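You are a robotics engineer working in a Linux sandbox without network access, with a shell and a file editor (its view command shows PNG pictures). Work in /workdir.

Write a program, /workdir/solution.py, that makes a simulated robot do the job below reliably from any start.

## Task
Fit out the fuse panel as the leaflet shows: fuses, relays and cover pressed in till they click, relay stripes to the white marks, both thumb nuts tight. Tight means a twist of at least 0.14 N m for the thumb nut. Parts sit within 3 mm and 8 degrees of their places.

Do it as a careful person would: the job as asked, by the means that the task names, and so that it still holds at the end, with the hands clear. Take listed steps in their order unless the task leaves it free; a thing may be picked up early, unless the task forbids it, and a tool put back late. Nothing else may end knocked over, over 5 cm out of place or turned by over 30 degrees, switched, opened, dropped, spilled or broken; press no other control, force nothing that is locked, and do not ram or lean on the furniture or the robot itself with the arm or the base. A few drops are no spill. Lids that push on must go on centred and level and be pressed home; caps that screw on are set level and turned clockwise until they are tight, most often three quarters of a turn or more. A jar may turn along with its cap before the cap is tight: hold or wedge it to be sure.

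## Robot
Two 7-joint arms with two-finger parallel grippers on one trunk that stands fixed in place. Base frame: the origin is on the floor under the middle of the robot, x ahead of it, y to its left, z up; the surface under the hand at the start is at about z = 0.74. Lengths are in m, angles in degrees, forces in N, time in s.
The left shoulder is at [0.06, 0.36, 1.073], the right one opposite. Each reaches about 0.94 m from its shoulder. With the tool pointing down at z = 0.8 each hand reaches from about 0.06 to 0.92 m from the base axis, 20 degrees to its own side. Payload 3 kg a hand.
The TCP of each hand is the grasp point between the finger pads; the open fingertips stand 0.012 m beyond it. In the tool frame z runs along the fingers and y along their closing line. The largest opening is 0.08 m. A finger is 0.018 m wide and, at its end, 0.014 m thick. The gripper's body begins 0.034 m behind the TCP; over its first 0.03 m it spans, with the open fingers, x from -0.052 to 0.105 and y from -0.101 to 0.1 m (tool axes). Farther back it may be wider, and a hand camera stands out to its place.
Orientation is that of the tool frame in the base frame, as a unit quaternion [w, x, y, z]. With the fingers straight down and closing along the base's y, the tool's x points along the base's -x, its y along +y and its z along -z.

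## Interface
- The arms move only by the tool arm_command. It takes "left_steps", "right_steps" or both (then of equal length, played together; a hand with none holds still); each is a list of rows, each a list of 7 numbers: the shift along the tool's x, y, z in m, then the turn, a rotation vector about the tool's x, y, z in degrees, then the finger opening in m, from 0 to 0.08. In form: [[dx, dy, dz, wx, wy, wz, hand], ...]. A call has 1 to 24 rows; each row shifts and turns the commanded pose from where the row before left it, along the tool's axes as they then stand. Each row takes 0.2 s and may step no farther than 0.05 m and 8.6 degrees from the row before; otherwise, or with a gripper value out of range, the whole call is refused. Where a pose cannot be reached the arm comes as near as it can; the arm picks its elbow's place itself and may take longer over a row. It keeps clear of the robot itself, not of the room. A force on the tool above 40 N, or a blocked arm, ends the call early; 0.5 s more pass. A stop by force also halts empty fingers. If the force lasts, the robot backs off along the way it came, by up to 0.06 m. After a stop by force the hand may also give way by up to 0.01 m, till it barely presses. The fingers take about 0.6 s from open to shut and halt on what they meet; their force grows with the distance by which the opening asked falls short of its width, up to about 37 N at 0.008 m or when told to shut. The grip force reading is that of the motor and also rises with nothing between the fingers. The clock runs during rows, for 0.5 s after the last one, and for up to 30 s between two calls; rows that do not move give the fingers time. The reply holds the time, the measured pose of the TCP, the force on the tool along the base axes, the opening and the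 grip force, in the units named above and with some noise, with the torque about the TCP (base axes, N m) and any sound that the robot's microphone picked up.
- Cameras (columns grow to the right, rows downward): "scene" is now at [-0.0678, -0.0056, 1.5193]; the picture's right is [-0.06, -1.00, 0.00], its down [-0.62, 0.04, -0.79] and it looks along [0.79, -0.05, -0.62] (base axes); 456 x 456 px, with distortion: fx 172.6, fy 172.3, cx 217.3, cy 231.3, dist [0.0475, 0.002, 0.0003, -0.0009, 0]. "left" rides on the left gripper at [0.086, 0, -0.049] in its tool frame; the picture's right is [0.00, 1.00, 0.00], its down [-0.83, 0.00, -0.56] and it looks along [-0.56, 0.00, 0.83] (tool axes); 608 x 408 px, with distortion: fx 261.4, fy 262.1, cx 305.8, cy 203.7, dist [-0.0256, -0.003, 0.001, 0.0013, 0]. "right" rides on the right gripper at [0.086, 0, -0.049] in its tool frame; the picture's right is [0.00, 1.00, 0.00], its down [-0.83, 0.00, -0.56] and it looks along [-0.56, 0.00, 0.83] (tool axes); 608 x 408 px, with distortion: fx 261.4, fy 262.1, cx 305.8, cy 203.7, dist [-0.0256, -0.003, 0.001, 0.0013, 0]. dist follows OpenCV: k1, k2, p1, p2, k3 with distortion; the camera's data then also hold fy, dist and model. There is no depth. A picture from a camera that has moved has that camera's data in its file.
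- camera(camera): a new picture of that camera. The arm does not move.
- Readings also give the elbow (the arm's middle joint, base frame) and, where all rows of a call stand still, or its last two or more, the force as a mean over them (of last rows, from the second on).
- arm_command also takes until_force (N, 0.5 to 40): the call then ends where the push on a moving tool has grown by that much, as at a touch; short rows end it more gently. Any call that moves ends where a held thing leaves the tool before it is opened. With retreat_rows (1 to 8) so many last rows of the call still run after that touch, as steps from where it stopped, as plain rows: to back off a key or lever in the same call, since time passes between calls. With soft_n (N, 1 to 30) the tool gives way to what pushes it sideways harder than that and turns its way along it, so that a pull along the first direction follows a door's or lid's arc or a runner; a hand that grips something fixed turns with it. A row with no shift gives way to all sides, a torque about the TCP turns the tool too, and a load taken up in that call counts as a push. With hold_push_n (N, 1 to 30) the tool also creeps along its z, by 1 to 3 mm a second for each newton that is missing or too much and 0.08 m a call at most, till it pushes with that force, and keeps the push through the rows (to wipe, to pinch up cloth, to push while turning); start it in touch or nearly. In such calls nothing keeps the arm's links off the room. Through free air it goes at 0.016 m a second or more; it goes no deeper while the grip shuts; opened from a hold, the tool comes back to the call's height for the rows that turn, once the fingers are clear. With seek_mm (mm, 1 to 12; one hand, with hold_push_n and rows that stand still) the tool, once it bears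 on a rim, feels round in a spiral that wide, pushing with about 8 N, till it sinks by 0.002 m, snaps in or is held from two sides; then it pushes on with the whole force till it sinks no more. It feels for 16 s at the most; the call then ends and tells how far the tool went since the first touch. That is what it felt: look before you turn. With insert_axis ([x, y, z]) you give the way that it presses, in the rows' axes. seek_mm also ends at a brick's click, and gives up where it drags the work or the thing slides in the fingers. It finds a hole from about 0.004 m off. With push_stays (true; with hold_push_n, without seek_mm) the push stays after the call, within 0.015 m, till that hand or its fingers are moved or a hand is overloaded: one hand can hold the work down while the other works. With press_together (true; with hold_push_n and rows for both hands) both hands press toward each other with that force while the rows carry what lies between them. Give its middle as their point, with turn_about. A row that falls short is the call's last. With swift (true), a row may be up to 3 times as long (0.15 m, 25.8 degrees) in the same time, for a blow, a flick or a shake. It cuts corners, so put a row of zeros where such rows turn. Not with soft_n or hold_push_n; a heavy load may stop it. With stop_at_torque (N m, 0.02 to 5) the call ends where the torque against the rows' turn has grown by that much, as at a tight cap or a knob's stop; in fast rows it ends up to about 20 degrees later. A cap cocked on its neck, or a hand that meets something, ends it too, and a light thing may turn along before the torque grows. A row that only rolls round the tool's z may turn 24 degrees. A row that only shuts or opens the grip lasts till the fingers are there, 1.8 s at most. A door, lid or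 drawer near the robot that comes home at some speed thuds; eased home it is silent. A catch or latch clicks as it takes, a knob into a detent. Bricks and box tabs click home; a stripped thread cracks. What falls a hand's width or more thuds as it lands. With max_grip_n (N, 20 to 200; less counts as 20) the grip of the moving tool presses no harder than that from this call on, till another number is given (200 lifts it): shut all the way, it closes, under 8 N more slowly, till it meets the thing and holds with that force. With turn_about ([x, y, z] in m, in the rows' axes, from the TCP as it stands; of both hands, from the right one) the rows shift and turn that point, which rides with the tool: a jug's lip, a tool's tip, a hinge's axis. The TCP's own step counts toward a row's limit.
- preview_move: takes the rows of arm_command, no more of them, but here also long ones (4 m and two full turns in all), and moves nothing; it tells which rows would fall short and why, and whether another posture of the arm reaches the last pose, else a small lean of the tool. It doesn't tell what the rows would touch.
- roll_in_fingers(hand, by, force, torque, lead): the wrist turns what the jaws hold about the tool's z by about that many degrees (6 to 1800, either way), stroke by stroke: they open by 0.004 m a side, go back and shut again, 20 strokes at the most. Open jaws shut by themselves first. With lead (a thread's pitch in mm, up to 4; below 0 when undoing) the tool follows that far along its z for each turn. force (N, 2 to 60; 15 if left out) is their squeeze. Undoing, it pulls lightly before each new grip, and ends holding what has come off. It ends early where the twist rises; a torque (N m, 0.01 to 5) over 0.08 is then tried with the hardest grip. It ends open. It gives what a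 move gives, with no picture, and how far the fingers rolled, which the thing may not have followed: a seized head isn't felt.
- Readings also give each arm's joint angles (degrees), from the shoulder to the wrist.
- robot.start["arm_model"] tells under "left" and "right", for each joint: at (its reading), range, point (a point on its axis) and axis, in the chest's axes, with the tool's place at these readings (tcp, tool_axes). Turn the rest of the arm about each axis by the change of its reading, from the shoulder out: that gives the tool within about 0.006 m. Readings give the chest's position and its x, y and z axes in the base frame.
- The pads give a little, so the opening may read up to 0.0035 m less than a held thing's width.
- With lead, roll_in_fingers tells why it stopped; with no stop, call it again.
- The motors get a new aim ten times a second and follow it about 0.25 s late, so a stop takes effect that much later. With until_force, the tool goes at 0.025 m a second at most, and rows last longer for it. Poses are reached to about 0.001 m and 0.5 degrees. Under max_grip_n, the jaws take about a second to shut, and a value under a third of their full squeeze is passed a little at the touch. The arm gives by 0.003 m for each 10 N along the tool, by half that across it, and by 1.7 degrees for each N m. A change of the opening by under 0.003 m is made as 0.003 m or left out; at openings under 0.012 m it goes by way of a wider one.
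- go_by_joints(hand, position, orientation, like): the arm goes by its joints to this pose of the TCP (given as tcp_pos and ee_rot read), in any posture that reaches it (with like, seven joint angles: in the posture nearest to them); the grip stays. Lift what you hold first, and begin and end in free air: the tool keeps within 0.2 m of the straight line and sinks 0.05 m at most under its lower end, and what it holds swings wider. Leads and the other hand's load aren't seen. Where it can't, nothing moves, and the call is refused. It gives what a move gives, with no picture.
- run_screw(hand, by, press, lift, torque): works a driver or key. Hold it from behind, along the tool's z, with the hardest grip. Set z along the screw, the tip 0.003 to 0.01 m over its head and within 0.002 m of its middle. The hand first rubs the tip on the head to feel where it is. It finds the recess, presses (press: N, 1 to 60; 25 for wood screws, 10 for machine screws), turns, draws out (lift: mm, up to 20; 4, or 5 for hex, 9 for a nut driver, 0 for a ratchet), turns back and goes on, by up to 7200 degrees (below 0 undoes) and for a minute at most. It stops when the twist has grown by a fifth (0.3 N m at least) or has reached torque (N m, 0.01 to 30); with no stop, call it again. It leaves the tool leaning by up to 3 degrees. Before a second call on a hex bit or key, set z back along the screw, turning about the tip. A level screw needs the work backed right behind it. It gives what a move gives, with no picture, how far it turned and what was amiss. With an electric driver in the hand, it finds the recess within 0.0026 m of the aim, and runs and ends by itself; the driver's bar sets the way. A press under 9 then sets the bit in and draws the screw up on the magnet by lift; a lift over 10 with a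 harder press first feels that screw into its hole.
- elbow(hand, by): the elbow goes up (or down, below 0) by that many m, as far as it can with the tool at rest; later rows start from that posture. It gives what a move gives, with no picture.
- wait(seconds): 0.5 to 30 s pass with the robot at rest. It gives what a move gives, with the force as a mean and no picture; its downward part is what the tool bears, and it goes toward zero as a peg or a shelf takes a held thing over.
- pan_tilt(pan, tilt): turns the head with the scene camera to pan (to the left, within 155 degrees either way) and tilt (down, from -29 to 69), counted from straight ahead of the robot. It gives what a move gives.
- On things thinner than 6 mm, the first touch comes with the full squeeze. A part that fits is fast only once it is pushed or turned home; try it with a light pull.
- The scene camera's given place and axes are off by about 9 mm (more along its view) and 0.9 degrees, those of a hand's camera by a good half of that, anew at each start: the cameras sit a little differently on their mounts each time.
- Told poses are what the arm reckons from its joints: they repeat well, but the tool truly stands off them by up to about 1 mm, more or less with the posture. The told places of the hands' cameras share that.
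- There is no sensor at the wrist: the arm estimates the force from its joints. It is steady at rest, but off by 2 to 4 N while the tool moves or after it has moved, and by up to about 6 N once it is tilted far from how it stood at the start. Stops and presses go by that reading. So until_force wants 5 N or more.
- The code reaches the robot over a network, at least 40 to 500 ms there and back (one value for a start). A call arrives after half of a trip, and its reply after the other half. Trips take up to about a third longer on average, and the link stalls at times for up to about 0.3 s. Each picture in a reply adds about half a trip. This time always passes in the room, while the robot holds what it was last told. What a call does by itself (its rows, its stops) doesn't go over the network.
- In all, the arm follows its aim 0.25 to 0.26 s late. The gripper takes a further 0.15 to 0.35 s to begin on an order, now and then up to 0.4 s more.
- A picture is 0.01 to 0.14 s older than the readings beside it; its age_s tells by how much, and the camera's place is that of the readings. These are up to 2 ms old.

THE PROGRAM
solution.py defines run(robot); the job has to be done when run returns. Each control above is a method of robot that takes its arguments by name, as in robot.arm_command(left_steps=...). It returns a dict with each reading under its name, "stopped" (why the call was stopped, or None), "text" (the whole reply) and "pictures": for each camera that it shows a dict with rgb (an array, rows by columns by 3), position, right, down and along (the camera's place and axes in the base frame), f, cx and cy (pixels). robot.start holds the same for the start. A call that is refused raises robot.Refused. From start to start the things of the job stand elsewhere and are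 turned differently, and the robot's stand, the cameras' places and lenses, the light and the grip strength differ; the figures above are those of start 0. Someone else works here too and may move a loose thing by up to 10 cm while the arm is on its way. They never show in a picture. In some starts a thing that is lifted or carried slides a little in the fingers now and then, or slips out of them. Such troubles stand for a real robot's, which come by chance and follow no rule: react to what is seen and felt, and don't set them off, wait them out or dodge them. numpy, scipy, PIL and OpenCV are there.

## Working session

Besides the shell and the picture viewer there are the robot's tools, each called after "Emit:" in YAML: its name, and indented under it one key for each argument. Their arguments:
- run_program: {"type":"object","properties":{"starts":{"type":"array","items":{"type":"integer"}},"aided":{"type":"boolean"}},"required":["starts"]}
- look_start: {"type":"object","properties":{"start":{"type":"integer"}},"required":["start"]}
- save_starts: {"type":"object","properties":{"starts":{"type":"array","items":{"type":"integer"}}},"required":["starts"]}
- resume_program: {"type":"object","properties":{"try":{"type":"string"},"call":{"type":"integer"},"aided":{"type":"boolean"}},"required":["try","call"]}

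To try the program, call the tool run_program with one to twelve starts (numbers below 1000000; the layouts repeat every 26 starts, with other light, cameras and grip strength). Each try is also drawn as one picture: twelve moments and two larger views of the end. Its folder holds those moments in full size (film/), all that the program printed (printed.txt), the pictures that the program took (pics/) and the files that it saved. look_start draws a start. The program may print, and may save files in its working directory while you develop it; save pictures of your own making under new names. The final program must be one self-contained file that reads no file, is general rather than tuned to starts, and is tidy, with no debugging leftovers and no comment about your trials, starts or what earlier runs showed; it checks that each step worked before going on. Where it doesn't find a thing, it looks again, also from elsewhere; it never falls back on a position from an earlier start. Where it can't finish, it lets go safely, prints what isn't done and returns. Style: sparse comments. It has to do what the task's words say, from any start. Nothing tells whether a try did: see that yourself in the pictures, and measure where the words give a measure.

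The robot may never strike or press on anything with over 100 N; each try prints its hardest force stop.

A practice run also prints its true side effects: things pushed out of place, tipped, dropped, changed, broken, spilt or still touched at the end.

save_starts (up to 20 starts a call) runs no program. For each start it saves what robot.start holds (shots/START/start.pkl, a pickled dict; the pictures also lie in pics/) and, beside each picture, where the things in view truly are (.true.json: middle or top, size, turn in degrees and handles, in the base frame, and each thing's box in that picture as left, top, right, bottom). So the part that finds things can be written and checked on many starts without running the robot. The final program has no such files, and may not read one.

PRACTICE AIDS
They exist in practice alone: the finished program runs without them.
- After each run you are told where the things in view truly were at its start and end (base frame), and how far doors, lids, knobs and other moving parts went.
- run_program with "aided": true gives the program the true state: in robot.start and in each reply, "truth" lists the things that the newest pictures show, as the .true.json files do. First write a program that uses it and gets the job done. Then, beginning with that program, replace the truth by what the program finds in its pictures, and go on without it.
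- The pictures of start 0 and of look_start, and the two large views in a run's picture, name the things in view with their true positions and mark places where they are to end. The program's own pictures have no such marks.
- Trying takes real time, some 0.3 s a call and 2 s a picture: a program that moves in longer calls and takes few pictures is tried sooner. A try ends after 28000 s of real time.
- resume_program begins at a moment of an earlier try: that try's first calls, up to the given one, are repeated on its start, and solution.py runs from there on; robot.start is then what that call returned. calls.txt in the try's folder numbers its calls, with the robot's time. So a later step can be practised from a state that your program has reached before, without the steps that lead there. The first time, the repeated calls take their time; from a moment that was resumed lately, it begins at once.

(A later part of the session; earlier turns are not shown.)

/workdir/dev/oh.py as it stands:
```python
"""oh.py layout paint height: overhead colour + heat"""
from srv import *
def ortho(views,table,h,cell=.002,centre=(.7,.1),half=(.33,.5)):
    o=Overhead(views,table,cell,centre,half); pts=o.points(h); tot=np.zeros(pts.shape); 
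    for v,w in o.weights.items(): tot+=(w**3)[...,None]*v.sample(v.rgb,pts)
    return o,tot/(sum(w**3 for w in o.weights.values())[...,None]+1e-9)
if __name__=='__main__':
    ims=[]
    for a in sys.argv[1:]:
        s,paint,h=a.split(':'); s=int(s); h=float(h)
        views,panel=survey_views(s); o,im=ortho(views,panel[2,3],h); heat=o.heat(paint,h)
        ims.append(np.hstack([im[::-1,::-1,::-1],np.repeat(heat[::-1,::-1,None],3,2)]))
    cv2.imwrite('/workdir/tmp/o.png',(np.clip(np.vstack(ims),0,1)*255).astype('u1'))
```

```bash
cd /workdir; cat src/g_job.py; cat dev/hooks.py dev/log.py dev/build.sh
```

```text
# ---------------------------------------------------------------- the job

TABLE = 0.74
CRUISE = 0.88
FINGERTIP = 13.3 * MM
GIVE = 0.7 * MM  # of the arm, for each newton
THREAD = 2000  # degrees from the thread's start to the seat
MEETING = np.array([0.48, 0, 0.87])
# Camera shots for the left arm, mirrored for the right: x, y, distance, yaw, pitch.
WIDE_SHOTS = [[(0.54, 0.14, 0.36, 0, -20), (0.62, 0.42, 0.36, 0, -20), (0.76, 0.27, 0.33, -90, -25)],
              [(0.42, 0.12, 0.32, -40, -15), (0.50, 0.45, 0.34, 30, -15), (0.80, 0.42, 0.32, -20, -10)],
              [(0.40, 0.30, 0.34, -90, -25), (0.66, 0.55, 0.34, 60, -15), (0.78, 0.10, 0.32, -70, -20)]]
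PANEL_SHOTS = [(0.26, -100, 8), (0.28, -150, -30), (0.26, 10, 8)]
NUDGES = np.array([(0, 0, 0), (1, 0, 0), (-1, 0, 0), (0, 0.6, 0), (0, -0.6, 0), (2, 0, 0), (-2, 0, 0),
                   (0.5, 0.6, 0), (-0.5, -0.6, 0), (0.5, -0.6, 0), (-0.5, 0.6, 0)])


class Job:
    def __init__(self, robot):
        state = dict(robot.start)
        self.arms = [Arm(robot, side, state) for side in ('left', 'right')]
        self.bench = Bench(None, TABLE)
        self.planner = Planner(self.bench, self.arms)
        self.todo, self.failed_grips, self.surveys = list(SEATS), [], 0

    def other(self, arm):
        return self.arms[arm is self.arms[0]]

    # -------- moving

    def travel(self, arm, goal):
        """Through free air, by way of greater heights and the parking place if need be."""
        def lifted(pose, level):
            return shift(max(level - spot(pose)[2], 0) * Z) @ pose

        distance, angle = apart(arm.pose, goal)
        if distance < 0.03 and angle < 12:
            return self.go(arm, goal)
        for start, end, detour in ((0, 0, 0), (CRUISE, 0, 0), (0, CRUISE, 0), (CRUISE, CRUISE, 0),
                                   (CRUISE, CRUISE + 0.06, 0), (CRUISE, CRUISE, 1), (CRUISE + 0.06, CRUISE + 0.06, 1)):
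            first, stops = lifted(arm.pose, start), [self.parking(arm)] * detour + [lifted(goal, end)]
            postures, strain = arm.chain.solve(np.array(stops))
            setting_out = arm.chain.descend(first[None], arm.joints[None], 8)[0]
            if np.isfinite(strain).all() and self.planner.clear_swing(arm, np.vstack([setting_out, postures])):
                self.go(arm, first)
                if all(arm.swing(stop, posture) for stop, posture in zip(stops, postures)):
                    return self.go(arm, goal)
                self.check_load(arm)
                arm.chain.refused += [goal] * (detour and start > CRUISE)
        raise Setback('no free way for the arm')

    def go(self, arm, goal):
        stopped = apart(arm.pose, goal)[0] > 2 * MM and arm.move(goal)
        self.check_load(arm)
        if stopped:
            raise Setback('the hand met something on its way')

    def check_load(self, arm):
        if arm.load and not arm.holds():
            self.bench.loose.append(Part(arm.load.kind, shift([*spot(arm.pose)[:2], self.bench.table])))
            arm.load = None
            raise Setback('it slipped out of the fingers')

    @staticmethod
    def parking(arm):
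        return shift([0.42, 0.42 * arm.sign, 1.02]) @ downward()

    def park(self, arm):
        if apart(arm.pose, self.parking(arm))[0] > 0.01:
            self.travel(arm, self.parking(arm))

    def bring(self, arm, goal):
        self.park(self.other(arm))
        self.travel(arm, goal)

    # -------- looking

    def shoot(self, shots):
        """Pictures from those of the shots (point, distance, yaw, pitch) that the arms can get to."""
        views = []
        for arm in self.arms:
            for point, distance, yaw, pitch in shots(arm.sign):
                with contextlib.suppress(Setback):
                    self.bring(arm, aimed(arm, np.array(point), distance, yaw * arm.sign, pitch))
                    views.append(arm.look())
        return views

    def survey(self):
        """Look the table over, from other places each time, and take stock."""
        bench, shots = self.bench, WIDE_SHOTS[self.surveys % len(WIDE_SHOTS)]
        self.surveys += 1
        if bench.panel is not None and shots is not WIDE_SHOTS[0]:
            shots = shots + WIDE_SHOTS[0]
        for arm in self.arms:
            arm.grip(0.08)
        views = self.shoot(lambda side: [((x, y * side, TABLE), *rest) for x, y, *rest in shots])
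        panel = bench.panel
        if panel is None:
            for arm in self.arms:
                arm.camera.balance(views)
            panel, clarity = Overhead(views, TABLE, cell=0.005).locate(PANEL.pieces[:2], 0, span(40, 2.5))
            if clarity < 0.3:
                raise Setback('the panel was not found')
        views += self.shoot(lambda side: [(carry(panel, [0.05, -0.03, 0.02]), *shot) for shot in PANEL_SHOTS])
        if bench.panel is None:
            bench.panel = calibrate(views, panel)
            bench.table = bench.panel[2, 3]
        bench.find_stands(views)
        bench.take_stock(views, [seat.kind for seat in self.todo])

    def inspect(self, part):
        """A close look from two sides; the part as it is found there or nearby, else None."""
        bench, kind = self.bench, part.kind
        for _ in range(3):
            distance = 0.25 if kind is FUSE_COVER or part.merit == 0 else 0.175
            arm, poses = self.planner.lookouts(spot(part.pose), distance)
            views = []
            for pose in poses:
                self.bring(arm, pose)
                if arm.width < 0.07:
                    arm.grip(0.08)
                views.append(arm.look())
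            bench.forget(part)
            seen = bench.identify(views, kind, part.pose)
            if seen.merit < LIKELY or bench.known(seen):
                overhead = Overhead(views, bench.table, bench.leaflet, centre=spot(part.pose), half=(0.2, 0.2))
                things = bench.search(views, overhead, kind, 1, bench.fixtures())
                seen = max((thing for thing in things if not bench.known(thing)), key=lambda thing: thing.merit,
                           default=seen)
                if seen.merit < LIKELY or bench.known(seen):
                    return None
            if part.merit and apart(seen.pose, part.pose)[0] < 0.025:
                bench.loose.append(seen)
                return seen
            part = seen

    def find(self, kind):
        for surveys in range(4):
            for part in sorted(self.bench.of_kind(kind), key=lambda part: -part.merit):
                with contextlib.suppress(Setback):
                    if seen := self.inspect(part):
                        return seen
            if surveys < 3:
                self.survey()
        raise LookupError

    def measure(self, arm):
        """See how the load sits in the fingers."""
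        view = arm.look()
        self.check_load(arm)
        seen = find_held(view, arm.load)
        if seen.merit > 0.1:
            arm.load = seen
        return view

    # -------- handling

    def take(self, part, seat=None):
        """The arm that holds the part squarely; None if the part or a neighbour had to be moved first."""
        grasp = self.planner.grasp(part, seat, self.failed_grips)
        score = grasp.score if grasp else HOPELESS
        if score < 0 and (blocker := self.planner.blocker(part)):
            return self.put_aside(blocker)
        if score < -1.5 and (plan := self.planner.slide(part, score)):
            return self.drag(part, *plan)
        if grasp is None:
            raise Setback('there is no room to grip it')
        arm = self.pick(part, grasp)
        return self.lay_down(arm) if grasp.askew else arm

    def drag(self, part, way, arm, tool):
        """Slide the part along under the fingertips."""
        self.bring(arm, shift(HOVER * Z) @ tool)
        arm.grip(0)
        self.go(arm, shift(0.014 * Z) @ tool)
        arm.rise(-0.02, step=0.003, until_force=6)
        arm.rise(-0.003)
        arm.move(shift(way) @ arm.pose, step=0.004, until_force=18)
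        part.pose = shift((spot(arm.pose) - spot(tool)) * [1, 1, 0]) @ part.pose
        arm.rise(HOVER)

    def reach_down(self, arm, tool, part):
        """Fingers down around the part, a little to one side or another if they land on something."""
        asides = tool @ shift(np.array([X, -X, Y, -Y]) * 2.2 * MM)
        for goal in [tool, *asides[np.argsort(-self.planner.room(asides, arm.opening, part))[:3]]]:
            if goal is not tool:
                arm.move(goal @ shift((spot(inverse(goal) @ arm.pose)[2] - 0.005) * Z))
            if not arm.move(goal, step=0.004, until_force=8):
                arm.move(goal)
            if abs(spot(inverse(goal) @ arm.pose)[2]) < 3.5 * MM:
                return True
        return False

    def pick(self, part, grasp):
        bench, arm, tool = self.bench, grasp.arm, grasp.tool
        self.failed_grips.append(tool)
        self.bring(arm, tool @ shift(-HOVER * Z))
        arm.grip(grasp.opening)
        seen = follow(arm.look(), part, bench.fixtures())
        if seen is None:
            raise Setback('it has moved')
        tool = shift(spot(seen.pose) - spot(part.pose)) @ tool
        self.go(arm, tool @ shift(-0.025 * Z))
        if not self.reach_down(arm, tool, part):
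            self.go(arm, tool @ shift(-HOVER * Z))
            raise Setback('the fingers met something on their way down')
        held = shift((spot(inverse(arm.pose) @ tool)) * [1, 0, 1]) @ grasp.load.pose
        arm.grip(0, max_grip_n=20 if end_on(held) else 200)
        if not 0.6 * grasp.load.width < arm.width < grasp.load.width + 5 * MM:
            arm.grip(grasp.opening)
            self.go(arm, tool @ shift(-HOVER * Z))
            raise Setback('the jaws missed it')
        bench.forget(part)
        arm.load = Part(part.kind, held, width=arm.width + MM)
        if arm.rise(0.014, step=0.004, until_force=25) and arm.holds():
            self.release(arm, grasp.opening - arm.width)
            raise Setback('it is stuck')
        self.go(arm, shift(0.02 * Z) @ arm.pose @ shift(-0.02 * Z))
        self.failed_grips.pop()
        return arm

    def release(self, arm, clearance, height=0.05):
        """Let go and draw back; the part counts as loose till it is known to be fitted."""
        load, arm.load = arm.load, None
        part = Part(load.kind, arm.pose @ load.pose, SURE)
        self.bench.loose.append(part)
        arm.grip(load.width + clearance)
        arm.rise(height, step=0.015)
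        return part

    def lay_down(self, arm):
        tool = self.planner.siding(arm)
        self.bring(arm, shift(0.05 * Z) @ tool)
        self.go(arm, shift(0.012 * Z) @ tool)
        arm.move(tool, step=0.003, until_force=7)
        self.check_load(arm)
        self.release(arm, 0.02)

    def hand_over(self, giver):
        """The two hands meet in a V with the load at its foot; the other one takes the head."""
        taker, relative = self.other(giver), handover(giver.load)
        spread = degrees_from(relative[2, 2])
        stance = turn(X, -giver.sign * (spread / 2 - 4)) @ downward(-90 * giver.sign)
        self.bring(giver, shift(MEETING + (spread - 98) * 0.8 * MM * Z) @ stance)
        self.measure(giver)
        relative = handover(giver.load)
        if relative is None:
            return giver
        goal, load = giver.pose @ relative, giver.load
        taker.grip(load.width + 0.018)
        self.travel(taker, goal @ shift(-0.07 * Z))
        try:
            self.go(taker, goal @ shift(-0.018 * Z))
            taker.move(goal, step=0.004, until_force=8)
            self.check_load(giver)
            if apart(taker.pose, goal)[0] > 3 * MM:
                raise Setback('the hands did not meet')
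            held = inverse(taker.pose) @ giver.pose @ load.pose
            taker.grip(0, max_grip_n=200)
            if abs(taker.width + MM - load.width) > 4 * MM:
                raise Setback('the other hand missed it')
        except Setback:
            taker.grip(load.width + 0.018)
            taker.move(goal @ shift(-0.08 * Z))
            raise
        held[1, 3] = 0
        giver.load, taker.load = None, Part(load.kind, held, width=taker.width + MM)
        giver.grip(load.width + 0.016)
        giver.move(giver.pose @ shift(-0.08 * Z))
        self.park(giver)
        self.measure(taker)
        return taker

    # -------- fitting

    def way_left(self, arm, seat):
        return (arm.pose @ arm.load.pose - self.bench.panel @ seat.pose)[2, 3]

    def offers(self, arm, seat):
        """Lower the load onto its seat, feeling about; yields at each touch in its mouth."""
        bench = self.bench
        for nudge in NUDGES * seat.play:
            seating = self.planner.seating(arm, arm.load, seat)
            if seating is None:
                raise Setback('it sits badly in the fingers')
            self.bring(arm, shift((seat.entry + 0.016) * Z) @ seating @ inverse(arm.load.pose))
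            view = self.measure(arm)
            if apart(seating, arm.pose @ arm.load.pose)[1] > 10:
                continue
            offset = panel_offset(view, bench.panel, bench.fixtures() + arm.load.boxes.at(view.tool))
            home = shift(offset) @ seating @ inverse(arm.load.pose) @ shift(nudge)
            if not arm.settle(shift((seat.entry + 0.004) * Z) @ home):
                arm.rise(-seat.entry - 0.006, step=0.003, until_force=7)
            self.check_load(arm)
            if self.way_left(arm, seat) < seat.mouth:
                yield
            if arm.rise(0.02, step=0.004, until_force=25) and arm.holds():
                self.release(arm, 0.009)
                raise Setback('it is stuck')
        raise Setback('it did not go onto its seat')

    def prod(self, arm, seat, force):
        """Press on the part with shut fingertips; whether it stands at the height of its place."""
        top = self.bench.panel @ seat.pose @ shift(-seat.kind.half[2] * Z)
        tool = shift(spot(top) + FINGERTIP * Z) @ downward(heading(-arm.pose[:3, 0]))
        arm.grip(0)
        self.go(arm, shift(0.016 * Z) @ tool)
        arm.rise(-0.022 - GIVE * force, step=0.003, until_force=force)
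        height = arm.height - spot(tool)[2]
        arm.rise(0.05)
        return abs(height) < 3 * MM

    def press_in(self, arm, seat):
        def pressed(force):
            """Whether it clicks, or at least goes on in."""
            if arm.clicks == clicks:
                arm.rise(-0.011 - GIVE * force, step=0.002, until_force=force)
            if arm.clicks == clicks:
                self.measure(arm)
            return arm.clicks > clicks or self.way_left(arm, seat) < 0.65 * seat.mouth

        clicks = arm.clicks
        for _ in self.offers(arm, seat):
            if pressed(24) and pressed(34):
                break
        part = self.release(arm, 0.009)
        if arm.clicks == clicks and not self.prod(arm, seat, 34) and arm.clicks == clicks:
            raise Setback('it did not click')
        return part

    def lay_link(self, arm, seat):
< truncated lines 334-354 >
...roke(squeeze, degrees, step, torque):
            """A fresh hold and a turn; how far it went before the twist grew by the torque."""
            arm.roll(-min(arm.free_roll(arm.joints)[0], degrees + 5), 22)
            arm.move(shift(centre) @ downward(heading(-arm.pose[:3, 0])))
            arm.grip(0, max_grip_n=squeeze)
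            start, holding = arm.pose, abs(arm.width + MM - width) < 4 * MM
            stopped = holding and arm.roll(min(arm.free_roll(arm.joints)[1], degrees), step, stop_at_torque=torque)
            arm.grip(width + 0.008)
            if not holding:
                arm.rise(0.04)
                raise Setback('the nut is not on its stud')
            return (heading((inverse(start) @ arm.pose)[:3, 0]) + 10) % 360 - 10, stopped

        axis, width = self.start_thread(arm, seat), arm.load.width
        centre = np.r_[axis[:2], spot(self.bench.panel @ seat.pose)[2] + 7 * MM]
        part, turned = self.release(arm, 0.008, 0), 0
        for _ in range(20):
            degrees, stopped = stroke(24, 280, 14, 0.28)
            turned += degrees
            if (stopped or turned > THREAD) and all(stroke(200, 30, 2.5, 0.24)[1] for _ in range(2)):
                arm.rise(0.04)
                if self.prod(arm, seat, 7):
                    return part
                arm.grip(width + 0.008)
        raise Setback('it did not screw down tight')

    def fit(self, seat):
        planner, arm = self.planner, self.take(self.find(seat.kind), seat)
        if arm is None:
            return False
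        if planner.seating(arm, arm.load, seat) is None and planner.can_finish(arm, arm.load, seat):
            arm = self.hand_over(arm)
        if planner.seating(arm, arm.load, seat) is None:
            self.lay_down(arm)
            return False
        fitting = {MAIN_LINK: self.lay_link, THUMB_NUT: self.screw_on}.get(seat.kind, self.press_in)
        self.bench.forget(fitting(arm, seat))
        return True

    def put_aside(self, part):
        if (part := self.inspect(part)) and (arm := self.take(part)):
            self.lay_down(arm)

    def make_room(self):
        """Move a part that could not be reached later; whether there is none left."""
        part = next(filter(self.planner.crowded, self.bench.loose), None)
        if part:
            self.put_aside(part)
        return part is None

    def stand_down(self):
        """Put down what is held and take the hands away."""
        for arm in sorted(self.arms, key=lambda arm: arm.load is not None):
            with contextlib.suppress(Setback):
                self.check_load(arm)
                if arm.load:
                    self.lay_down(arm)
            with contextlib.suppress(Setback):
                self.park(arm)

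    def persist(self, step, attempts):
        """Try the step till it reports success."""
        for _ in range(attempts):
            try:
                if step() is not False:
                    return True
            except Setback:
                self.stand_down()
        return False

    def carry_out(self):
        if not self.persist(self.survey, 3):
            return
        self.persist(self.make_room, 14)
        while self.todo and self.persist(lambda: self.fit(self.todo[0]), 14):
            seat = self.todo.pop(0)
            self.bench.fitted.append(Part(seat.kind, self.bench.panel @ seat.pose))
            self.failed_grips = []


def run(robot):
    job = Job(robot)
    with contextlib.suppress(LookupError):
        job.carry_out()
    job.stand_down()
    print('Not done: ' + ', '.join(seat.name for seat in job.todo) if job.todo else 'The panel is fitted out.')

def _hooks(log):
    import functools, sys
    g = globals(); log.views = []; log.events = []
    def fmt(v):
        if isinstance(v, Part):
            p = v.pose; return f"<{v.kind.name} m{v.merit:.2f} {np.round(spot(p)*1e3,1).tolist()} z{np.round(p[:3,2],2).tolist()} x{np.round(p[:3,0],2).tolist()} w{v.width*1e3:.1f}>"
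        if isinstance(v, Grasp): return f"G(s{v.score:.1f} {v.arm.side} {fmt(v.tool)} open{v.opening*1e3:.0f} {fmt(v.load)})"
        if isinstance(v, Arm): return v.side
        if isinstance(v, (Seat, Kind)): return v.name
        if isinstance(v, np.ndarray) and v.shape == (4, 4): return f"T({np.round(spot(v)*1e3,1).tolist()} yaw{heading(-v[:3,0]):.0f} tilt{degrees_from(-v[2,2]):.0f})"
        if isinstance(v, np.ndarray) and v.size == 3: return str(np.round(v*1e3,2).tolist())
        if isinstance(v, (float, np.floating)): return f'{v:.4f}'
        if isinstance(v, (bool, np.bool_, int, str, type(None))): return str(v)
        return ''
    def wrap(owner, name, enter=False):
        f = owner[name] if isinstance(owner, dict) else owner.__dict__[name]
        static = isinstance(f, staticmethod); f = f.__func__ if static else f
        def w(*a, **k):
            args = ' '.join(filter(None, map(fmt, a)))
            if enter: log.note('>>', name, args)
            n = log.n; t = _time.process_time()
            try: r = f(*a, **k)
            except Setback as e:
                if not hasattr(e, 'seen'):
                    e.seen = 1; log.note('!! SETBACK in', name, args, ':', e); log.events.append(f"{log.job.todo[0].name if log.job.todo else ''}@{len(log.calls)} {name}: {e}")
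                raise
            if not enter or r is not None: log.note('<<', name, '' if enter else args, '=', fmt(r))
            if name in ('find_held', 'follow') and r is not None: log.views.append((name, a[0].n, a[0].pose, a[0].opening, r.kind.name, a[0].tool @ r.pose if name == 'find_held' else r.pose, r.merit, a[1].pose))
            if name == 'inspect' and r is not None:
                for v in log.last[-2:]: log.views.append((name, v.n, v.pose, v.opening, r.kind.name, r.pose, r.merit, a[1].pose))
            if name == 'survey' and log.job.surveys == 1: log.job.todo = [SEATS[i] for i in _SUBSET]
            if name in ('survey', 'fit'): dump()
            if name == 'survey': log.note('   stock', *[fmt(p) + '\n' for p in log.job.bench.loose])
            if name in ('lay_down','drag'): log.events.append(name[:4])
            if name == 'survey' and log.job.surveys > 1: log.events.append('survey')
            return r
        if isinstance(owner, dict): owner[name] = w
        else: setattr(owner, name, staticmethod(w) if static else w)
    def dump():
        j = log.job; b = j.bench
        log.states.append(dict(call=len(log.calls), panel=b.panel, stands=(b.stands.poses, b.stands.halves), leaflet=(b.leaflet.poses, b.leaflet.halves), loose=[(p.kind.name, p.pose, p.merit) for p in b.loose], todo=len(j.todo), fitted=[(p.kind.name, p.pose) for p in b.fitted], mounts={a.side: (a.camera.told, a.camera.mount, a.camera.tint) for a in j.arms}))
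        _pickle.dump((log.states, log.views), open('dev.pkl', 'wb'))
    log.states = []; log.last = []; log.dump = dump
    for n in 'survey inspect drag pick lay_down hand_over press_in lay_link start_thread screw_on fit put_aside stand_down prod'.split(): wrap(Job, n, True)
    for n in ('find_held', 'follow', 'panel_offset', 'calibrate'): wrap(g, n)
    wrap(Bench, 'identify') if 0 else None
    grasp = Planner.grasp
    def grasp2(s, part, seat=None, failed=None):
        r = grasp(s, part, seat, failed or ())
        if failed is not None: log.note('   grasp', fmt(r))
        return r
    Planner.grasp = grasp2
    look = Arm.look
    def look2(s):
        v = look(s); v.n = log.n - 1; log.last = log.last[-2:] + [v]; return v
    Arm.look = look2
    init = Job.__init__
    def init2(s, robot): log.job = s; init(s, robot)
    Job.__init__ = init2
    def finish():
        j = log.job; dump(); print('EV', '; '.join(log.events)[:900])
        if j.bench.panel is not None:
            a = j.arms[1]
            for d, yaw, pitch in ((0.2, 0, 0), (0.2, 110, -15)):
                j.bring(a, aimed(a, carry(j.bench.panel, [.03, -.03, .04]), d + .03, yaw, pitch)); a.grip(.08); a.look()
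            j.park(a)
    log.finish = finish


# ---- development logging (never part of the final program)
import pickle as _pickle, time as _time, traceback as _tb
class _Logged:
    def __init__(s, robot):
        s._r = robot; s.start = robot.start; s.Refused = robot.Refused; s.calls = []; s.n = 0; s.t = 0
        s.f = open('trace.txt', 'w'); s.t0 = _time.time()
        _pickle.dump(robot.start, open('start.pkl', 'wb'))
    def note(s, *a):
        print(f'[{len(s.calls)}]', *a, file=s.f, flush=True)
    def __getattr__(s, name):
        def call(**k):
            try:
                r = getattr(s._r, name)(**k)
            except s.Refused as e:
                s.note('REFUSED', name, str(e)[:300]); raise
            rec = {a: b for a, b in r.items() if a != 'pictures'}
            rec['call'] = name; rec['args'] = k
            if name == 'camera':
                p = dict(r['pictures'][k['camera']]); p.pop('rgb'); rec['picture'] = p; rec['n'] = s.n
                _pickle.dump(r['pictures'][k['camera']], open(f'p{s.n:03d}.pkl', 'wb'))
                s.calls.append(rec); s.note('  picture', s.n, k['camera']); s.n += 1
            else:
                h = k.get('hand') or ('left' if 'left_steps' in k else 'right')
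                txt = ' | '.join(l for l in r['text'].split('\n') if not l.startswith(('left_', 'right_', 'chest', 'head', 'time_s', 'left joints', 'right joints', 'stops so far')))
                rows = k.get(h + '_steps', [])
                opt = {a: b for a, b in k.items() if not a.endswith('_steps') and a not in ('hand', 'position', 'orientation', 'like')}
                s.calls.append(rec)
                s.note(' ', name[:6], h[0], len(rows), rows[-1][6] if rows else '', opt or '', 't', r.get('time_s'), r.get(h + '_tcp_pos'), 'F', r.get(h + '_force'), 'Mz', r.get(h + '_moment', [0] * 3)[2], 'w', r.get(h + '_grip_width'),
                       'q', [round(v) for v in r.get(h + '_joint angles', [])], ('like ' + str([round(v) for v in k['like']])) if 'like' in k else '', txt.replace('the commanded pose now lies on the row','').replace('the force on the tool changed by as much as was asked','FORCE')[:200])
            return r
        return call
_run = run
def run(robot):
    global _LOG
    _LOG = _Logged(robot)
    try:
        _hooks(_LOG) if '_hooks' in globals() else None
        _run(_LOG)
        _LOG.finish() if '_hooks' in globals() else None
    except Exception:
        _LOG.note(_tb.format_exc()); print(_tb.format_exc()[-900:]); _LOG.dump() if '_hooks' in globals() else None
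    finally:
        _LOG.note('real', round(_time.time() - _LOG.t0), 'cpu', round(_time.process_time()))
        _pickle.dump(_LOG.calls, open('calls.pkl', 'wb')); _LOG.f.close()
cd /workdir; (cat src/*.py; echo "_SUBSET = ${1:-range(16)}"; cat dev/hooks.py dev/log.py) > solution.py; python3 -m pyflakes solution.py 2>/dev/null | head; python3 -c "import solution"
```

```bash
cd /workdir; sed -n 318,352p src/g_job.py; cat dev/t9.py; cat dev/ed.py; nproc
```

```text
            if arm.clicks == clicks:
                arm.rise(-0.011 - GIVE * force, step=0.002, until_force=force)
            if arm.clicks == clicks:
                self.measure(arm)
            return arm.clicks > clicks or self.way_left(arm, seat) < 0.65 * seat.mouth

        clicks = arm.clicks
        for _ in self.offers(arm, seat):
            if pressed(24) and pressed(34):
                break
        part = self.release(arm, 0.009)
        if arm.clicks == clicks and not self.prod(arm, seat, 34) and arm.clicks == clicks:
            raise Setback('it did not click')
        return part

    def lay_link(self, arm, seat):
        next(self.offers(arm, seat))
        part = self.release(arm, 0.012, 0.035)
        if not self.prod(arm, seat, 8):
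            raise Setback('it does not lie flat on its studs')
        return part

    def start_thread(self, arm, seat):
        """Turn the nut onto its stud, and try it with a light pull; where the stud's axis is."""
        for _ in self.offers(arm, seat):
            centre = spot(arm.load.pose)
            axis = carry(arm.pose, centre)
            arm.roll(min(arm.free_roll(arm.joints)[1], 270), 12, hold_push_n=5, turn_about=[*centre[:2], 0])
            self.check_load(arm)
            start = arm.height
            arm.rise(0.009, step=0.002, until_force=7)
            if arm.height - start < 5 * MM:
                return axis

    def screw_on(self, arm, seat):
from oh import *
run='019_start18'; st=load(run)[0]; b,pl,arms=bench_of(run,-1); cs=calls(run)
i=[i for i,l in enumerate(open(f'/workdir/runs/{run}/trace.txt')) if 'did not click' in l]
line=open(f'/workdir/runs/{run}/trace.txt').readlines()[i[0]]; c0=int(line[1:line.index(']')])
ns=[c['n'] for c in cs[c0:] if 'n' in c][:2]; print(ns,[t for t in cs[[i for i,c in enumerate(cs) if c.get('n')==ns[0]][0]]['truth'] if 'cover' in t['name']])
views=[view(run,n,st) for n in ns]; k=FUSE_COVER
g=b.panel@SEATS[-1].pose; g=shift([0,.003,.004])@g
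p=identify(views,k,g,b.floor(spot(g)),b.fixtures()); print(p.merit,p.pose)
ims=[tile(v,k,[p.pose],400) for v in views]
for v in views:
    w=copy.copy(v); w.rgb=np.dstack([v.paint('glass')]*3); ims.append(tile(w,k,[p.pose],400))
sheet(ims,4)
A,B,C,D,E,F,G=['/workdir/src/'+f for f in('a_head.py','b_arm.py','c_shapes.py','d_view.py','e_find.py','f_plan.py','g_job.py')]
def sub(p,a,b):
    s=open(p).read(); assert s.count(a)==1,(p,s.count(a),a); open(p,'w').write(s.replace(a,b))
def between(p,a,b,new):
    s=open(p).read(); i=s.index(a); j=s.index(b,i+1); open(p,'w').write(s[:i]+new+s[j:])
2
```

```bash
cd /workdir/runs; for s in 20 21 24 25 18; do echo == $s; awk '/>> press_in .* fuse cover/{f=1} f' 019_start$s/trace.txt | head -22 | cut -c1-260; done
```

```text
== 20
[917] >> press_in left fuse cover
[917] >> offer left fuse cover 0.0090
[918]   go_by_ l 0   t 1422.8 [0.6304, -0.0246, 0.8805] F [0.7, -1.1, -1.6] Mz 0.01 w 0.0454 q [31, 37, 4, 94, -3, 49, -55] like [30, 37, 4, 94, -4, 49, -54] 
[919]   arm_co l 2 0.0  t 1423.8 [0.6303, -0.025, 0.8404] F [1.6, -2.0, -0.9] Mz 0.09 w 0.0454 q [31, 41, 4, 94, -3, 46, -54]  
[920]   arm_co l 1 0.0  t 1424.5 [0.63, -0.0247, 0.8399] F [1.8, -1.7, -0.9] Mz 0.17 w 0.0454 q [31, 41, 4, 94, -3, 46, -54]  
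[921]   picture 115 left
[921] << find_held <fuse cover m0.00 [0.4, 0.0, 8.7] z[0.0, 0.0, 1.0] x[1.0, -0.0, -0.0] w46.4> = <fuse cover m0.45 [0.4, 0.3, 8.1] z[0.0, -0.0, 1.0] x[1.0, 0.0, -0.0] w46.4>
[921] << panel_offset T([630.2, -24.2, 739.5] yaw180 tilt180) = [0.0, 0.0, 0.0]
[922]   arm_co l 1 0.0  t 1425.4 [0.6301, -0.0249, 0.834] F [1.2, -2.1, -2.0] Mz 0.19 w 0.0454 q [31, 42, 4, 94, -4, 45, -54]  
[923]   arm_co l 2 0.0  t 1426.4 [0.63, -0.0238, 0.8272] F [0.8, -1.2, -2.4] Mz 0.28 w 0.0454 q [31, 42, 4, 95, -4, 43, -54]  
[924]   arm_co l 14 0.0 {'until_force': 7} t 1429.8 [0.6304, -0.0248, 0.7892] F [-0.6, -1.8, 3.3] Mz 0.19 w 0.0454 q [30, 46, 4, 93, -4, 41, -54]  
[925]   arm_co l 13 0.0 {'until_force': 24} t 1431.9 [0.6303, -0.025, 0.7875] F [0.4, -2.1, -0.8] Mz 0.18 w 0.0454 q [30, 46, 4, 93, -4, 41, -54]  heard: snap | stopped in row 8 (left hand): FORCE; 's line, as far along as the tool got
[926]   arm_co l 1 0.055400000000000005  t 1432.9 [0.6296, -0.0241, 0.7876] F [0.7, -1.4, -1.0] Mz 0.15 w 0.0554 q [31, 46, 4, 93, -4, 40, -54]  
[927]   arm_co l 4 0.055400000000000005  t 1434.3 [0.6303, -0.0238, 0.8369] F [1.5, -1.8, -1.4] Mz 0.19 w 0.0554 q [30, 41, 4, 95, -4, 44, -54]  
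[927] << press_in  = <fuse cover m0.65 [630.6, -24.7, 779.4] z[-0.0, -0.0, -1.0] x[0.0, 1.0, -0.0] w0.0>
[927] << fit  = True
[927] >> stand_down 
[928]   go_by_ l 0   t 1437.0 [0.4199, 0.42, 1.0195] F [0.6, -2.3, -1.5] Mz 0.15 w 0.0554 q [-4, -29, -5, 155, -3, 54, -7] like [-5, -29, -4, 155, -2, 53, -8] 
[929]   go_by_ r 0   t 1439.4 [0.6243, -0.0592, 0.9123] F [1.7, -0.9, -2.6] Mz -0.09 w 0.0 q [24, 26, 4, 106, -2, 48, 30] like [25, 26, 3, 107, -2, 47, 29] 
[930]   arm_co r 1 0.08  t 1441.0 [0.6244, -0.0595, 0.9124] F [1.5, -1.1, -2.9] Mz -0.05 w 0.0799 q [24, 26, 4, 106, -2, 47, 30]  
[931]   arm_co r 1 0.08  t 1441.8 [0.6244, -0.0595, 0.9124] F [1.6, -1.1, -2.9] Mz -0.03 w 0.0799 q [24, 26, 4, 106, -2, 47, 30]  
[932]   picture 116 right
== 21
[1015] >> press_in left fuse cover
[1015] >> offer left fuse cover 0.0090
[1016]   go_by_ l 0   t 1601.0 [0.6297, 0.0252, 0.8803] F [0.5, 0.5, -0.6] Mz 0.04 w 0.0453 q [26, 33, 4, 101, -3, 46, -58] like [27, 33, 4, 102, -3, 46, -58] 
[1017]   arm_co l 2 0.0  t 1602.0 [0.6297, 0.0243, 0.841] F [-0.5, -1.6, 0.3] Mz -0.04 w 0.0453 q [28, 36, 3, 102, -2, 42, -58]  
[1018]   arm_co l 1 0.0  t 1602.9 [0.63, 0.0251, 0.84] F [-1.0, -1.1, -0.1] Mz -0.01 w 0.0453 q [28, 37, 3, 102, -3, 42, -58]  
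[1019]   picture 135 left
[1019] << find_held <fuse cover m0.00 [0.4, 0.0, 8.7] z[-0.0, -0.0, 1.0] x[1.0, -0.0, 0.0] w46.3> = <fuse cover m0.48 [0.4, 0.1, 8.1] z[0.01, 0.0, 1.0] x[1.0, -0.0, -0.01] w46.3>
[1019] << panel_offset T([629.8, 25.4, 740.0] yaw180 tilt180) = [0.0, 0.0, 0.0]
[1020]   arm_co l 1 0.0  t 1603.9 [0.6297, 0.025, 0.8346] F [-1.6, -0.2, 0.2] Mz 0.08 w 0.0453 q [27, 37, 3, 101, -2, 42, -59]  
[1021]   arm_co l 2 0.0  t 1604.9 [0.6297, 0.0252, 0.8274] F [-0.8, 0.4, 0.5] Mz 0.14 w 0.0453 q [28, 38, 3, 102, -2, 40, -58]  
[1022]   arm_co l 14 0.0 {'until_force': 7} t 1608.4 [0.63, 0.024, 0.7892] F [-0.8, -3.3, 4.2] Mz 0.13 w 0.0453 q [28, 42, 3, 100, -3, 37, -58]  
[1023]   arm_co l 13 0.0 {'until_force': 24} t 1610.6 [0.6297, 0.0232, 0.7882] F [0.4, -3.5, 0.4] Mz 0.12 w 0.0453 q [28, 43, 3, 100, -3, 37, -58]  heard: snap | stopped in row 8 (left hand): FORCE; 's line, as far along as the tool got
[1024]   arm_co l 1 0.0553  t 1611.7 [0.6302, 0.0253, 0.7874] F [-0.9, -0.3, 0.4] Mz 0.09 w 0.0555 q [28, 43, 3, 100, -3, 37, -58]  
[1025]   arm_co l 4 0.0553  t 1613.1 [0.6298, 0.0246, 0.8373] F [0.4, 0.2, 0.8] Mz 0.07 w 0.0555 q [27, 37, 4, 102, -3, 42, -58]  
[1025] << press_in  = <fuse cover m0.65 [629.8, 23.5, 780.1] z[0.0, 0.0, -1.0] x[-0.0, 1.0, 0.0] w0.0>
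[1025] << fit  = True
[1025] >> stand_down 
[1026]   go_by_ l 0   t 1615.8 [0.4196, 0.4201, 1.0208] F [0.3, -1.0, 0.4] Mz 0.03 w 0.0555 q [-5, -29, -5, 155, -3, 54, -7] like [-5, -29, -4, 155, -2, 54, -8] 
[1027]   go_by_ r 0   t 1618.3 [0.619, -0.0019, 0.9236] F [0.8, 2.7, -1.8] Mz 0.05 w 0.0 q [29, 29, 4, 100, -3, 51, 34] like [29, 29, 4, 100, -3, 51, 34] 
[1028]   arm_co r 1 0.08  t 1619.9 [0.6187, -0.0023, 0.9241] F [0.7, -0.7, 0.1] Mz 0.11 w 0.0795 q [29, 29, 4, 100, -3, 51, 34]  
[1029]   arm_co r 1 0.08  t 1620.7 [0.6187, -0.0023, 0.9241] F [0.8, -0.6, 0.1] Mz 0.11 w 0.0795 q [29, 29, 4, 100, -3, 51, 34]  
[1030]   picture 136 right
== 24
[950] >> press_in left fuse cover
[950] >> offer left fuse cover 0.0090
[951]   go_by_ l 0   t 1564.4 [0.6304, -0.0246, 0.8803] F [-0.7, -0.7, -2.5] Mz -0.15 w 0.0453 q [29, 37, 6, 94, -4, 49, -53] like [30, 37, 4, 94, -4, 49, -54] 
[952]   arm_co l 2 0.0  t 1565.5 [0.6291, -0.0233, 0.839] F [-0.7, -0.5, -2.5] Mz -0.01 w 0.0453 q [29, 41, 6, 94, -5, 45, -54]  
[953]   arm_co l 1 0.0  t 1566.3 [0.6289, -0.0233, 0.839] F [-0.7, -0.6, -2.6] Mz -0.01 w 0.0453 q [29, 41, 6, 94, -5, 45, -54]  
[954]   picture 125 left
[954] << find_held <fuse cover m0.00 [-0.0, 0.0, 7.4] z[0.0, 0.0, 1.0] x[1.0, 0.0, -0.0] w46.3> = <fuse cover m0.35 [-0.0, 0.0, 7.6] z[-0.0, 0.0, 1.0] x[1.0, 0.0, 0.0] w46.3>
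[954] << panel_offset T([629.7, -24.1, 739.8] yaw180 tilt180) = [0.0, 0.0, 0.0]
[955]   arm_co l 1 0.0  t 1567.5 [0.6295, -0.0242, 0.8337] F [-1.0, -1.3, -1.4] Mz -0.09 w 0.0453 q [29, 42, 5, 94, -5, 45, -53]  
[956]   arm_co l 2 0.0  t 1568.5 [0.6296, -0.0242, 0.8266] F [0.3, -0.5, -2.4] Mz -0.05 w 0.0453 q [29, 42, 5, 94, -5, 44, -53]  
[957]   arm_co l 14 0.0 {'until_force': 7} t 1572.2 [0.63, -0.0252, 0.7911] F [0.4, -4.3, -0.9] Mz -0.2 w 0.0453 q [30, 46, 5, 93, -6, 41, -53]  stopped in row 14 (left hand): FORCE; 's line, as far along as the tool got
[958]   arm_co l 13 0.0 {'until_force': 24} t 1574.9 [0.6303, -0.0267, 0.7873] F [0.4, -4.3, -2.1] Mz -0.09 w 0.0453 q [30, 47, 5, 92, -6, 41, -52]  heard: snap | stopped in row 10 (left hand): FORCE; 's line, as far along as the tool got
[959]   arm_co l 1 0.0553  t 1576.0 [0.6303, -0.0236, 0.7872] F [-0.1, 0.2, -1.8] Mz -0.2 w 0.0554 q [29, 47, 5, 93, -6, 41, -52]  
[960]   arm_co l 4 0.0553  t 1577.5 [0.6292, -0.0234, 0.8375] F [0.3, -0.1, -2.2] Mz -0.09 w 0.0554 q [29, 41, 6, 94, -6, 45, -53]  
[960] << press_in  = <fuse cover m0.65 [630.3, -26.7, 779.7] z[0.0, 0.0, -1.0] x[0.0, 1.0, 0.0] w0.0>
[960] << fit  = True
[960] >> stand_down 
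[961]   go_by_ l 0   t 1580.3 [0.4197, 0.4201, 1.0203] F [-1.3, -1.7, -0.8] Mz -0.12 w 0.0554 q [-5, -29, -4, 156, -2, 54, -7] like [-5, -29, -4, 155, -2, 53, -7] 
[962]   go_by_ r 0   t 1582.7 [0.6203, -0.0534, 0.918] F [1.7, -0.7, -0.3] Mz 0.04 w 0.0 q [25, 26, 4, 107, -2, 48, 30] like [25, 26, 3, 107, -2, 48, 30] 
[963]   arm_co r 1 0.08  t 1584.2 [0.6207, -0.0547, 0.9178] F [2.2, 0.6, 0.3] Mz 0.13 w 0.0796 q [25, 26, 4, 107, -2, 48, 30]  
[964]   arm_co r 1 0.08  t 1585.0 [0.6207, -0.0546, 0.9178] F [2.3, 0.5, 0.2] Mz 0.14 w 0.0796 q [25, 26, 4, 107, -2, 48, 30]  
[965]   picture 126 right
== 25
[985] >> press_in left fuse cover
[985] >> offer left fuse cover 0.0090
[986]   go_by_ l 0   t 1661.9 [0.6295, 0.0756, 0.88] F [-1.0, 0.0, -0.8] Mz -0.01 w 0.0454 q [23, 29, 3, 108, -2, 43, -62] like [23, 29, 3, 108, -2, 43, -62] 
[987]   arm_co l 2 0.0  t 1663.0 [0.6291, 0.0764, 0.8396] F [-1.4, 0.9, -0.9] Mz 0.07 w 0.0454 q [24, 33, 3, 108, -3, 39, -61]  
[988]   arm_co l 1 0.0  t 1663.8 [0.6293, 0.0765, 0.8391] F [-1.0, 1.1, -0.6] Mz 0.06 w 0.0454 q [24, 33, 3, 108, -3, 39, -61]  
[989]   picture 131 left
[989] << find_held <fuse cover m0.00 [-0.0, 0.0, 7.8] z[-0.0, 0.0, 1.0] x[-1.0, 0.0, -0.0] w46.4> = <fuse cover m0.33 [4.7, 0.2, 8.8] z[0.0, -0.0, 1.0] x[-1.0, -0.0, 0.0] w46.4>
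[989] << panel_offset T([629.4, 76.0, 739.4] yaw-180 tilt180) = [0.0, 0.0, 0.0]
[990]   arm_co l 1 0.0  t 1665.0 [0.6285, 0.0712, 0.8333] F [-1.1, 1.8, 0.1] Mz 0.02 w 0.0454 q [24, 34, 3, 107, -3, 38, -61]  
[991]   arm_co l 1 0.0  t 1665.9 [0.6301, 0.0711, 0.8285] F [-1.3, 0.6, 0.5] Mz -0.04 w 0.0454 q [24, 35, 3, 107, -3, 38, -61]  
[992]   arm_co l 14 0.0 {'until_force': 7} t 1669.5 [0.6306, 0.0712, 0.7945] F [-1.3, 0.2, 0.8] Mz 0.02 w 0.0454 q [24, 39, 3, 106, -4, 35, -61]  stopped in row 14 (left hand): FORCE; 's line, as far along as the tool got
[993]   arm_co l 13 0.0 {'until_force': 24} t 1671.5 [0.6303, 0.0713, 0.7936] F [-0.7, 0.6, -1.1] Mz -0.02 w 0.0454 q [24, 39, 3, 106, -4, 35, -61]  stopped in row 7 (left hand): the force on the tool passed its limit at 52 N (the readings are from after the s
[994]   arm_co l 16 0.0 {'until_force': 34} t 1674.1 [0.6307, 0.0701, 0.7927] F [-0.1, 0.5, 0.2] Mz -0.05 w 0.0454 q [24, 39, 4, 106, -4, 35, -61]  stopped in row 9 (left hand): FORCE; 's line, as far along as the tool got
[995]   arm_co l 1 0.055400000000000005  t 1675.2 [0.6307, 0.071, 0.7929] F [-0.2, 0.0, -0.2] Mz -0.08 w 0.0555 q [24, 39, 4, 106, -4, 35, -61]  
[996]   arm_co l 4 0.055400000000000005  t 1676.7 [0.631, 0.0707, 0.8415] F [0.0, 0.8, -0.7] Mz -0.14 w 0.0555 q [23, 34, 4, 107, -4, 40, -61]  
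[996] >> prod left fuse cover 34
[997]   arm_co l 1 0.0  t 1678.2 [0.6313, 0.0704, 0.8422] F [-0.2, 1.1, -0.4] Mz -0.18 w 0.0 q [23, 34, 4, 107, -4, 40, -61]  
[998]   arm_co l 1 0.0  t 1679.1 [0.6296, 0.0762, 0.8297] F [-0.7, 1.2, 0.2] Mz -0.04 w 0.0 q [23, 34, 4, 108, -4, 38, -61]  
[999]   arm_co l 16 0.0 {'until_force': 34} t 1681.8 [0.6302, 0.0761, 0.8196] F [-1.6, 1.5, 5.0] Mz -0.05 w 0.0 q [23, 36, 4, 107, -4, 37, -60]  stopped in row 10 (left hand): FORCE; 's line, as far along as the tool got
[1000]   arm_co l 2 0.0  t 1682.9 [0.6291, 0.0766, 0.8682] F [-0.4, 0.1, -2.5] Mz 0.01 w 0.0 q [22, 30, 5, 108, -4, 42, -61]  
[1000] << prod  = False
[1000] !! SETBACK in press_in left fuse cover : it did not click
== 18
[985] >> press_in left fuse cover
[985] >> offer left fuse cover 0.0090
[986]   go_by_ l 0   t 1576.9 [0.6306, 0.1245, 0.8795] F [-0.2, 3.1, -4.1] Mz 0.23 w 0.0454 q [22, 28, 2, 108, -14, 49, -56] like [23, 28, 2, 109, -13, 48, -57] 
[987]   arm_co l 2 0.0  t 1577.9 [0.6298, 0.1241, 0.8406] F [-0.6, -0.1, -1.3] Mz 0.18 w 0.0454 q [22, 32, 2, 109, -15, 44, -55]  
[988]   arm_co l 1 0.0  t 1578.7 [0.6297, 0.1245, 0.8398] F [-1.1, 0.6, -1.9] Mz 0.14 w 0.0454 q [22, 32, 2, 109, -15, 44, -55]  
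[989]   picture 130 left
[989] << find_held <fuse cover m0.00 [-0.5, 0.0, 7.3] z[-0.17, -0.0, 0.98] x[0.98, 0.0, 0.17] w46.4> = <fuse cover m0.33 [5.4, -0.1, 8.2] z[-0.18, 0.0, 0.98] x[0.98, -0.0, 0.18] w46.4>
[989] << panel_offset T([630.2, 125.1, 740.4] yaw180 tilt180) = [0.0, 0.0, 0.0]
[990]   arm_co l 1 0.0  t 1579.8 [0.6301, 0.1184, 0.834] F [0.3, -1.7, -1.2] Mz 0.23 w 0.0454 q [22, 33, 2, 108, -15, 44, -55]  
[991]   arm_co l 2 0.0  t 1580.8 [0.6304, 0.1187, 0.8273] F [0.4, -0.1, -1.0] Mz 0.19 w 0.0454 q [23, 34, 2, 107, -16, 44, -54]  
[992]   arm_co l 14 0.0 {'until_force': 7} t 1583.7 [0.6313, 0.118, 0.8015] F [0.3, -0.2, -1.2] Mz 0.28 w 0.0454 q [23, 37, 2, 107, -16, 42, -53]  stopped in row 11 (left hand): FORCE; 's line, as far along as the tool got
[993]   arm_co l 4 0.0  t 1585.1 [0.6305, 0.1186, 0.8217] F [0.8, 0.1, -1.2] Mz 0.2 w 0.0454 q [23, 35, 2, 107, -16, 44, -53]  
[994]   arm_co l 1 0.0  t 1585.9 [0.6307, 0.1182, 0.8387] F [2.6, -0.4, -2.3] Mz 0.09 w 0.0454 q [22, 33, 3, 107, -15, 46, -54]  
[995]   arm_co l 1 0.0  t 1586.7 [0.6305, 0.1182, 0.8392] F [1.2, 0.6, -4.0] Mz 0.13 w 0.0454 q [22, 33, 3, 107, -15, 46, -55]  
[996]   picture 131 left
[996] << find_held <fuse cover m0.33 [5.4, -0.1, 8.2] z[-0.18, 0.0, 0.98] x[0.98, -0.0, 0.18] w46.4> = <fuse cover m0.42 [5.4, -0.1, 8.3] z[-0.18, 0.0, 0.98] x[0.98, 0.0, 0.18] w46.4>
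[996] << panel_offset T([630.2, 125.1, 740.4] yaw180 tilt180) = [0.0, 0.0, 0.0]
[997]   arm_co l 1 0.0  t 1587.8 [0.6303, 0.1181, 0.8332] F [-0.4, -0.3, -3.0] Mz 0.09 w 0.0454 q [22, 33, 2, 108, -16, 44, -54]  
[998]   arm_co l 1 0.0  t 1588.6 [0.6305, 0.1183, 0.8279] F [0.5, -0.3, -1.1] Mz 0.16 w 0.0454 q [23, 34, 2, 108, -16, 44, -54]  
[999]   arm_co l 14 0.0 {'until_force': 7} t 1591.6 [0.6313, 0.1183, 0.8014] F [2.4, -1.4, -1.8] Mz 0.28 w 0.0454 q [23, 37, 2, 107, -16, 42, -53]  stopped in row 12 (left hand): FORCE; 's line, as far along as the tool got
[1000]   arm_co l 5 0.0  t 1593.2 [0.6301, 0.1192, 0.8206] F [-0.9, 0.6, -4.5] Mz 0.07 w 0.0454 q [22, 35, 3, 107, -16, 44, -54]  
[1001]   arm_co l 1 0.0  t 1594.0 [0.6298, 0.1177, 0.8397] F [2.6, -0.9, -4.4] Mz 0.08 w 0.0454 q [22, 32, 3, 108, -16, 45, -54]  
```

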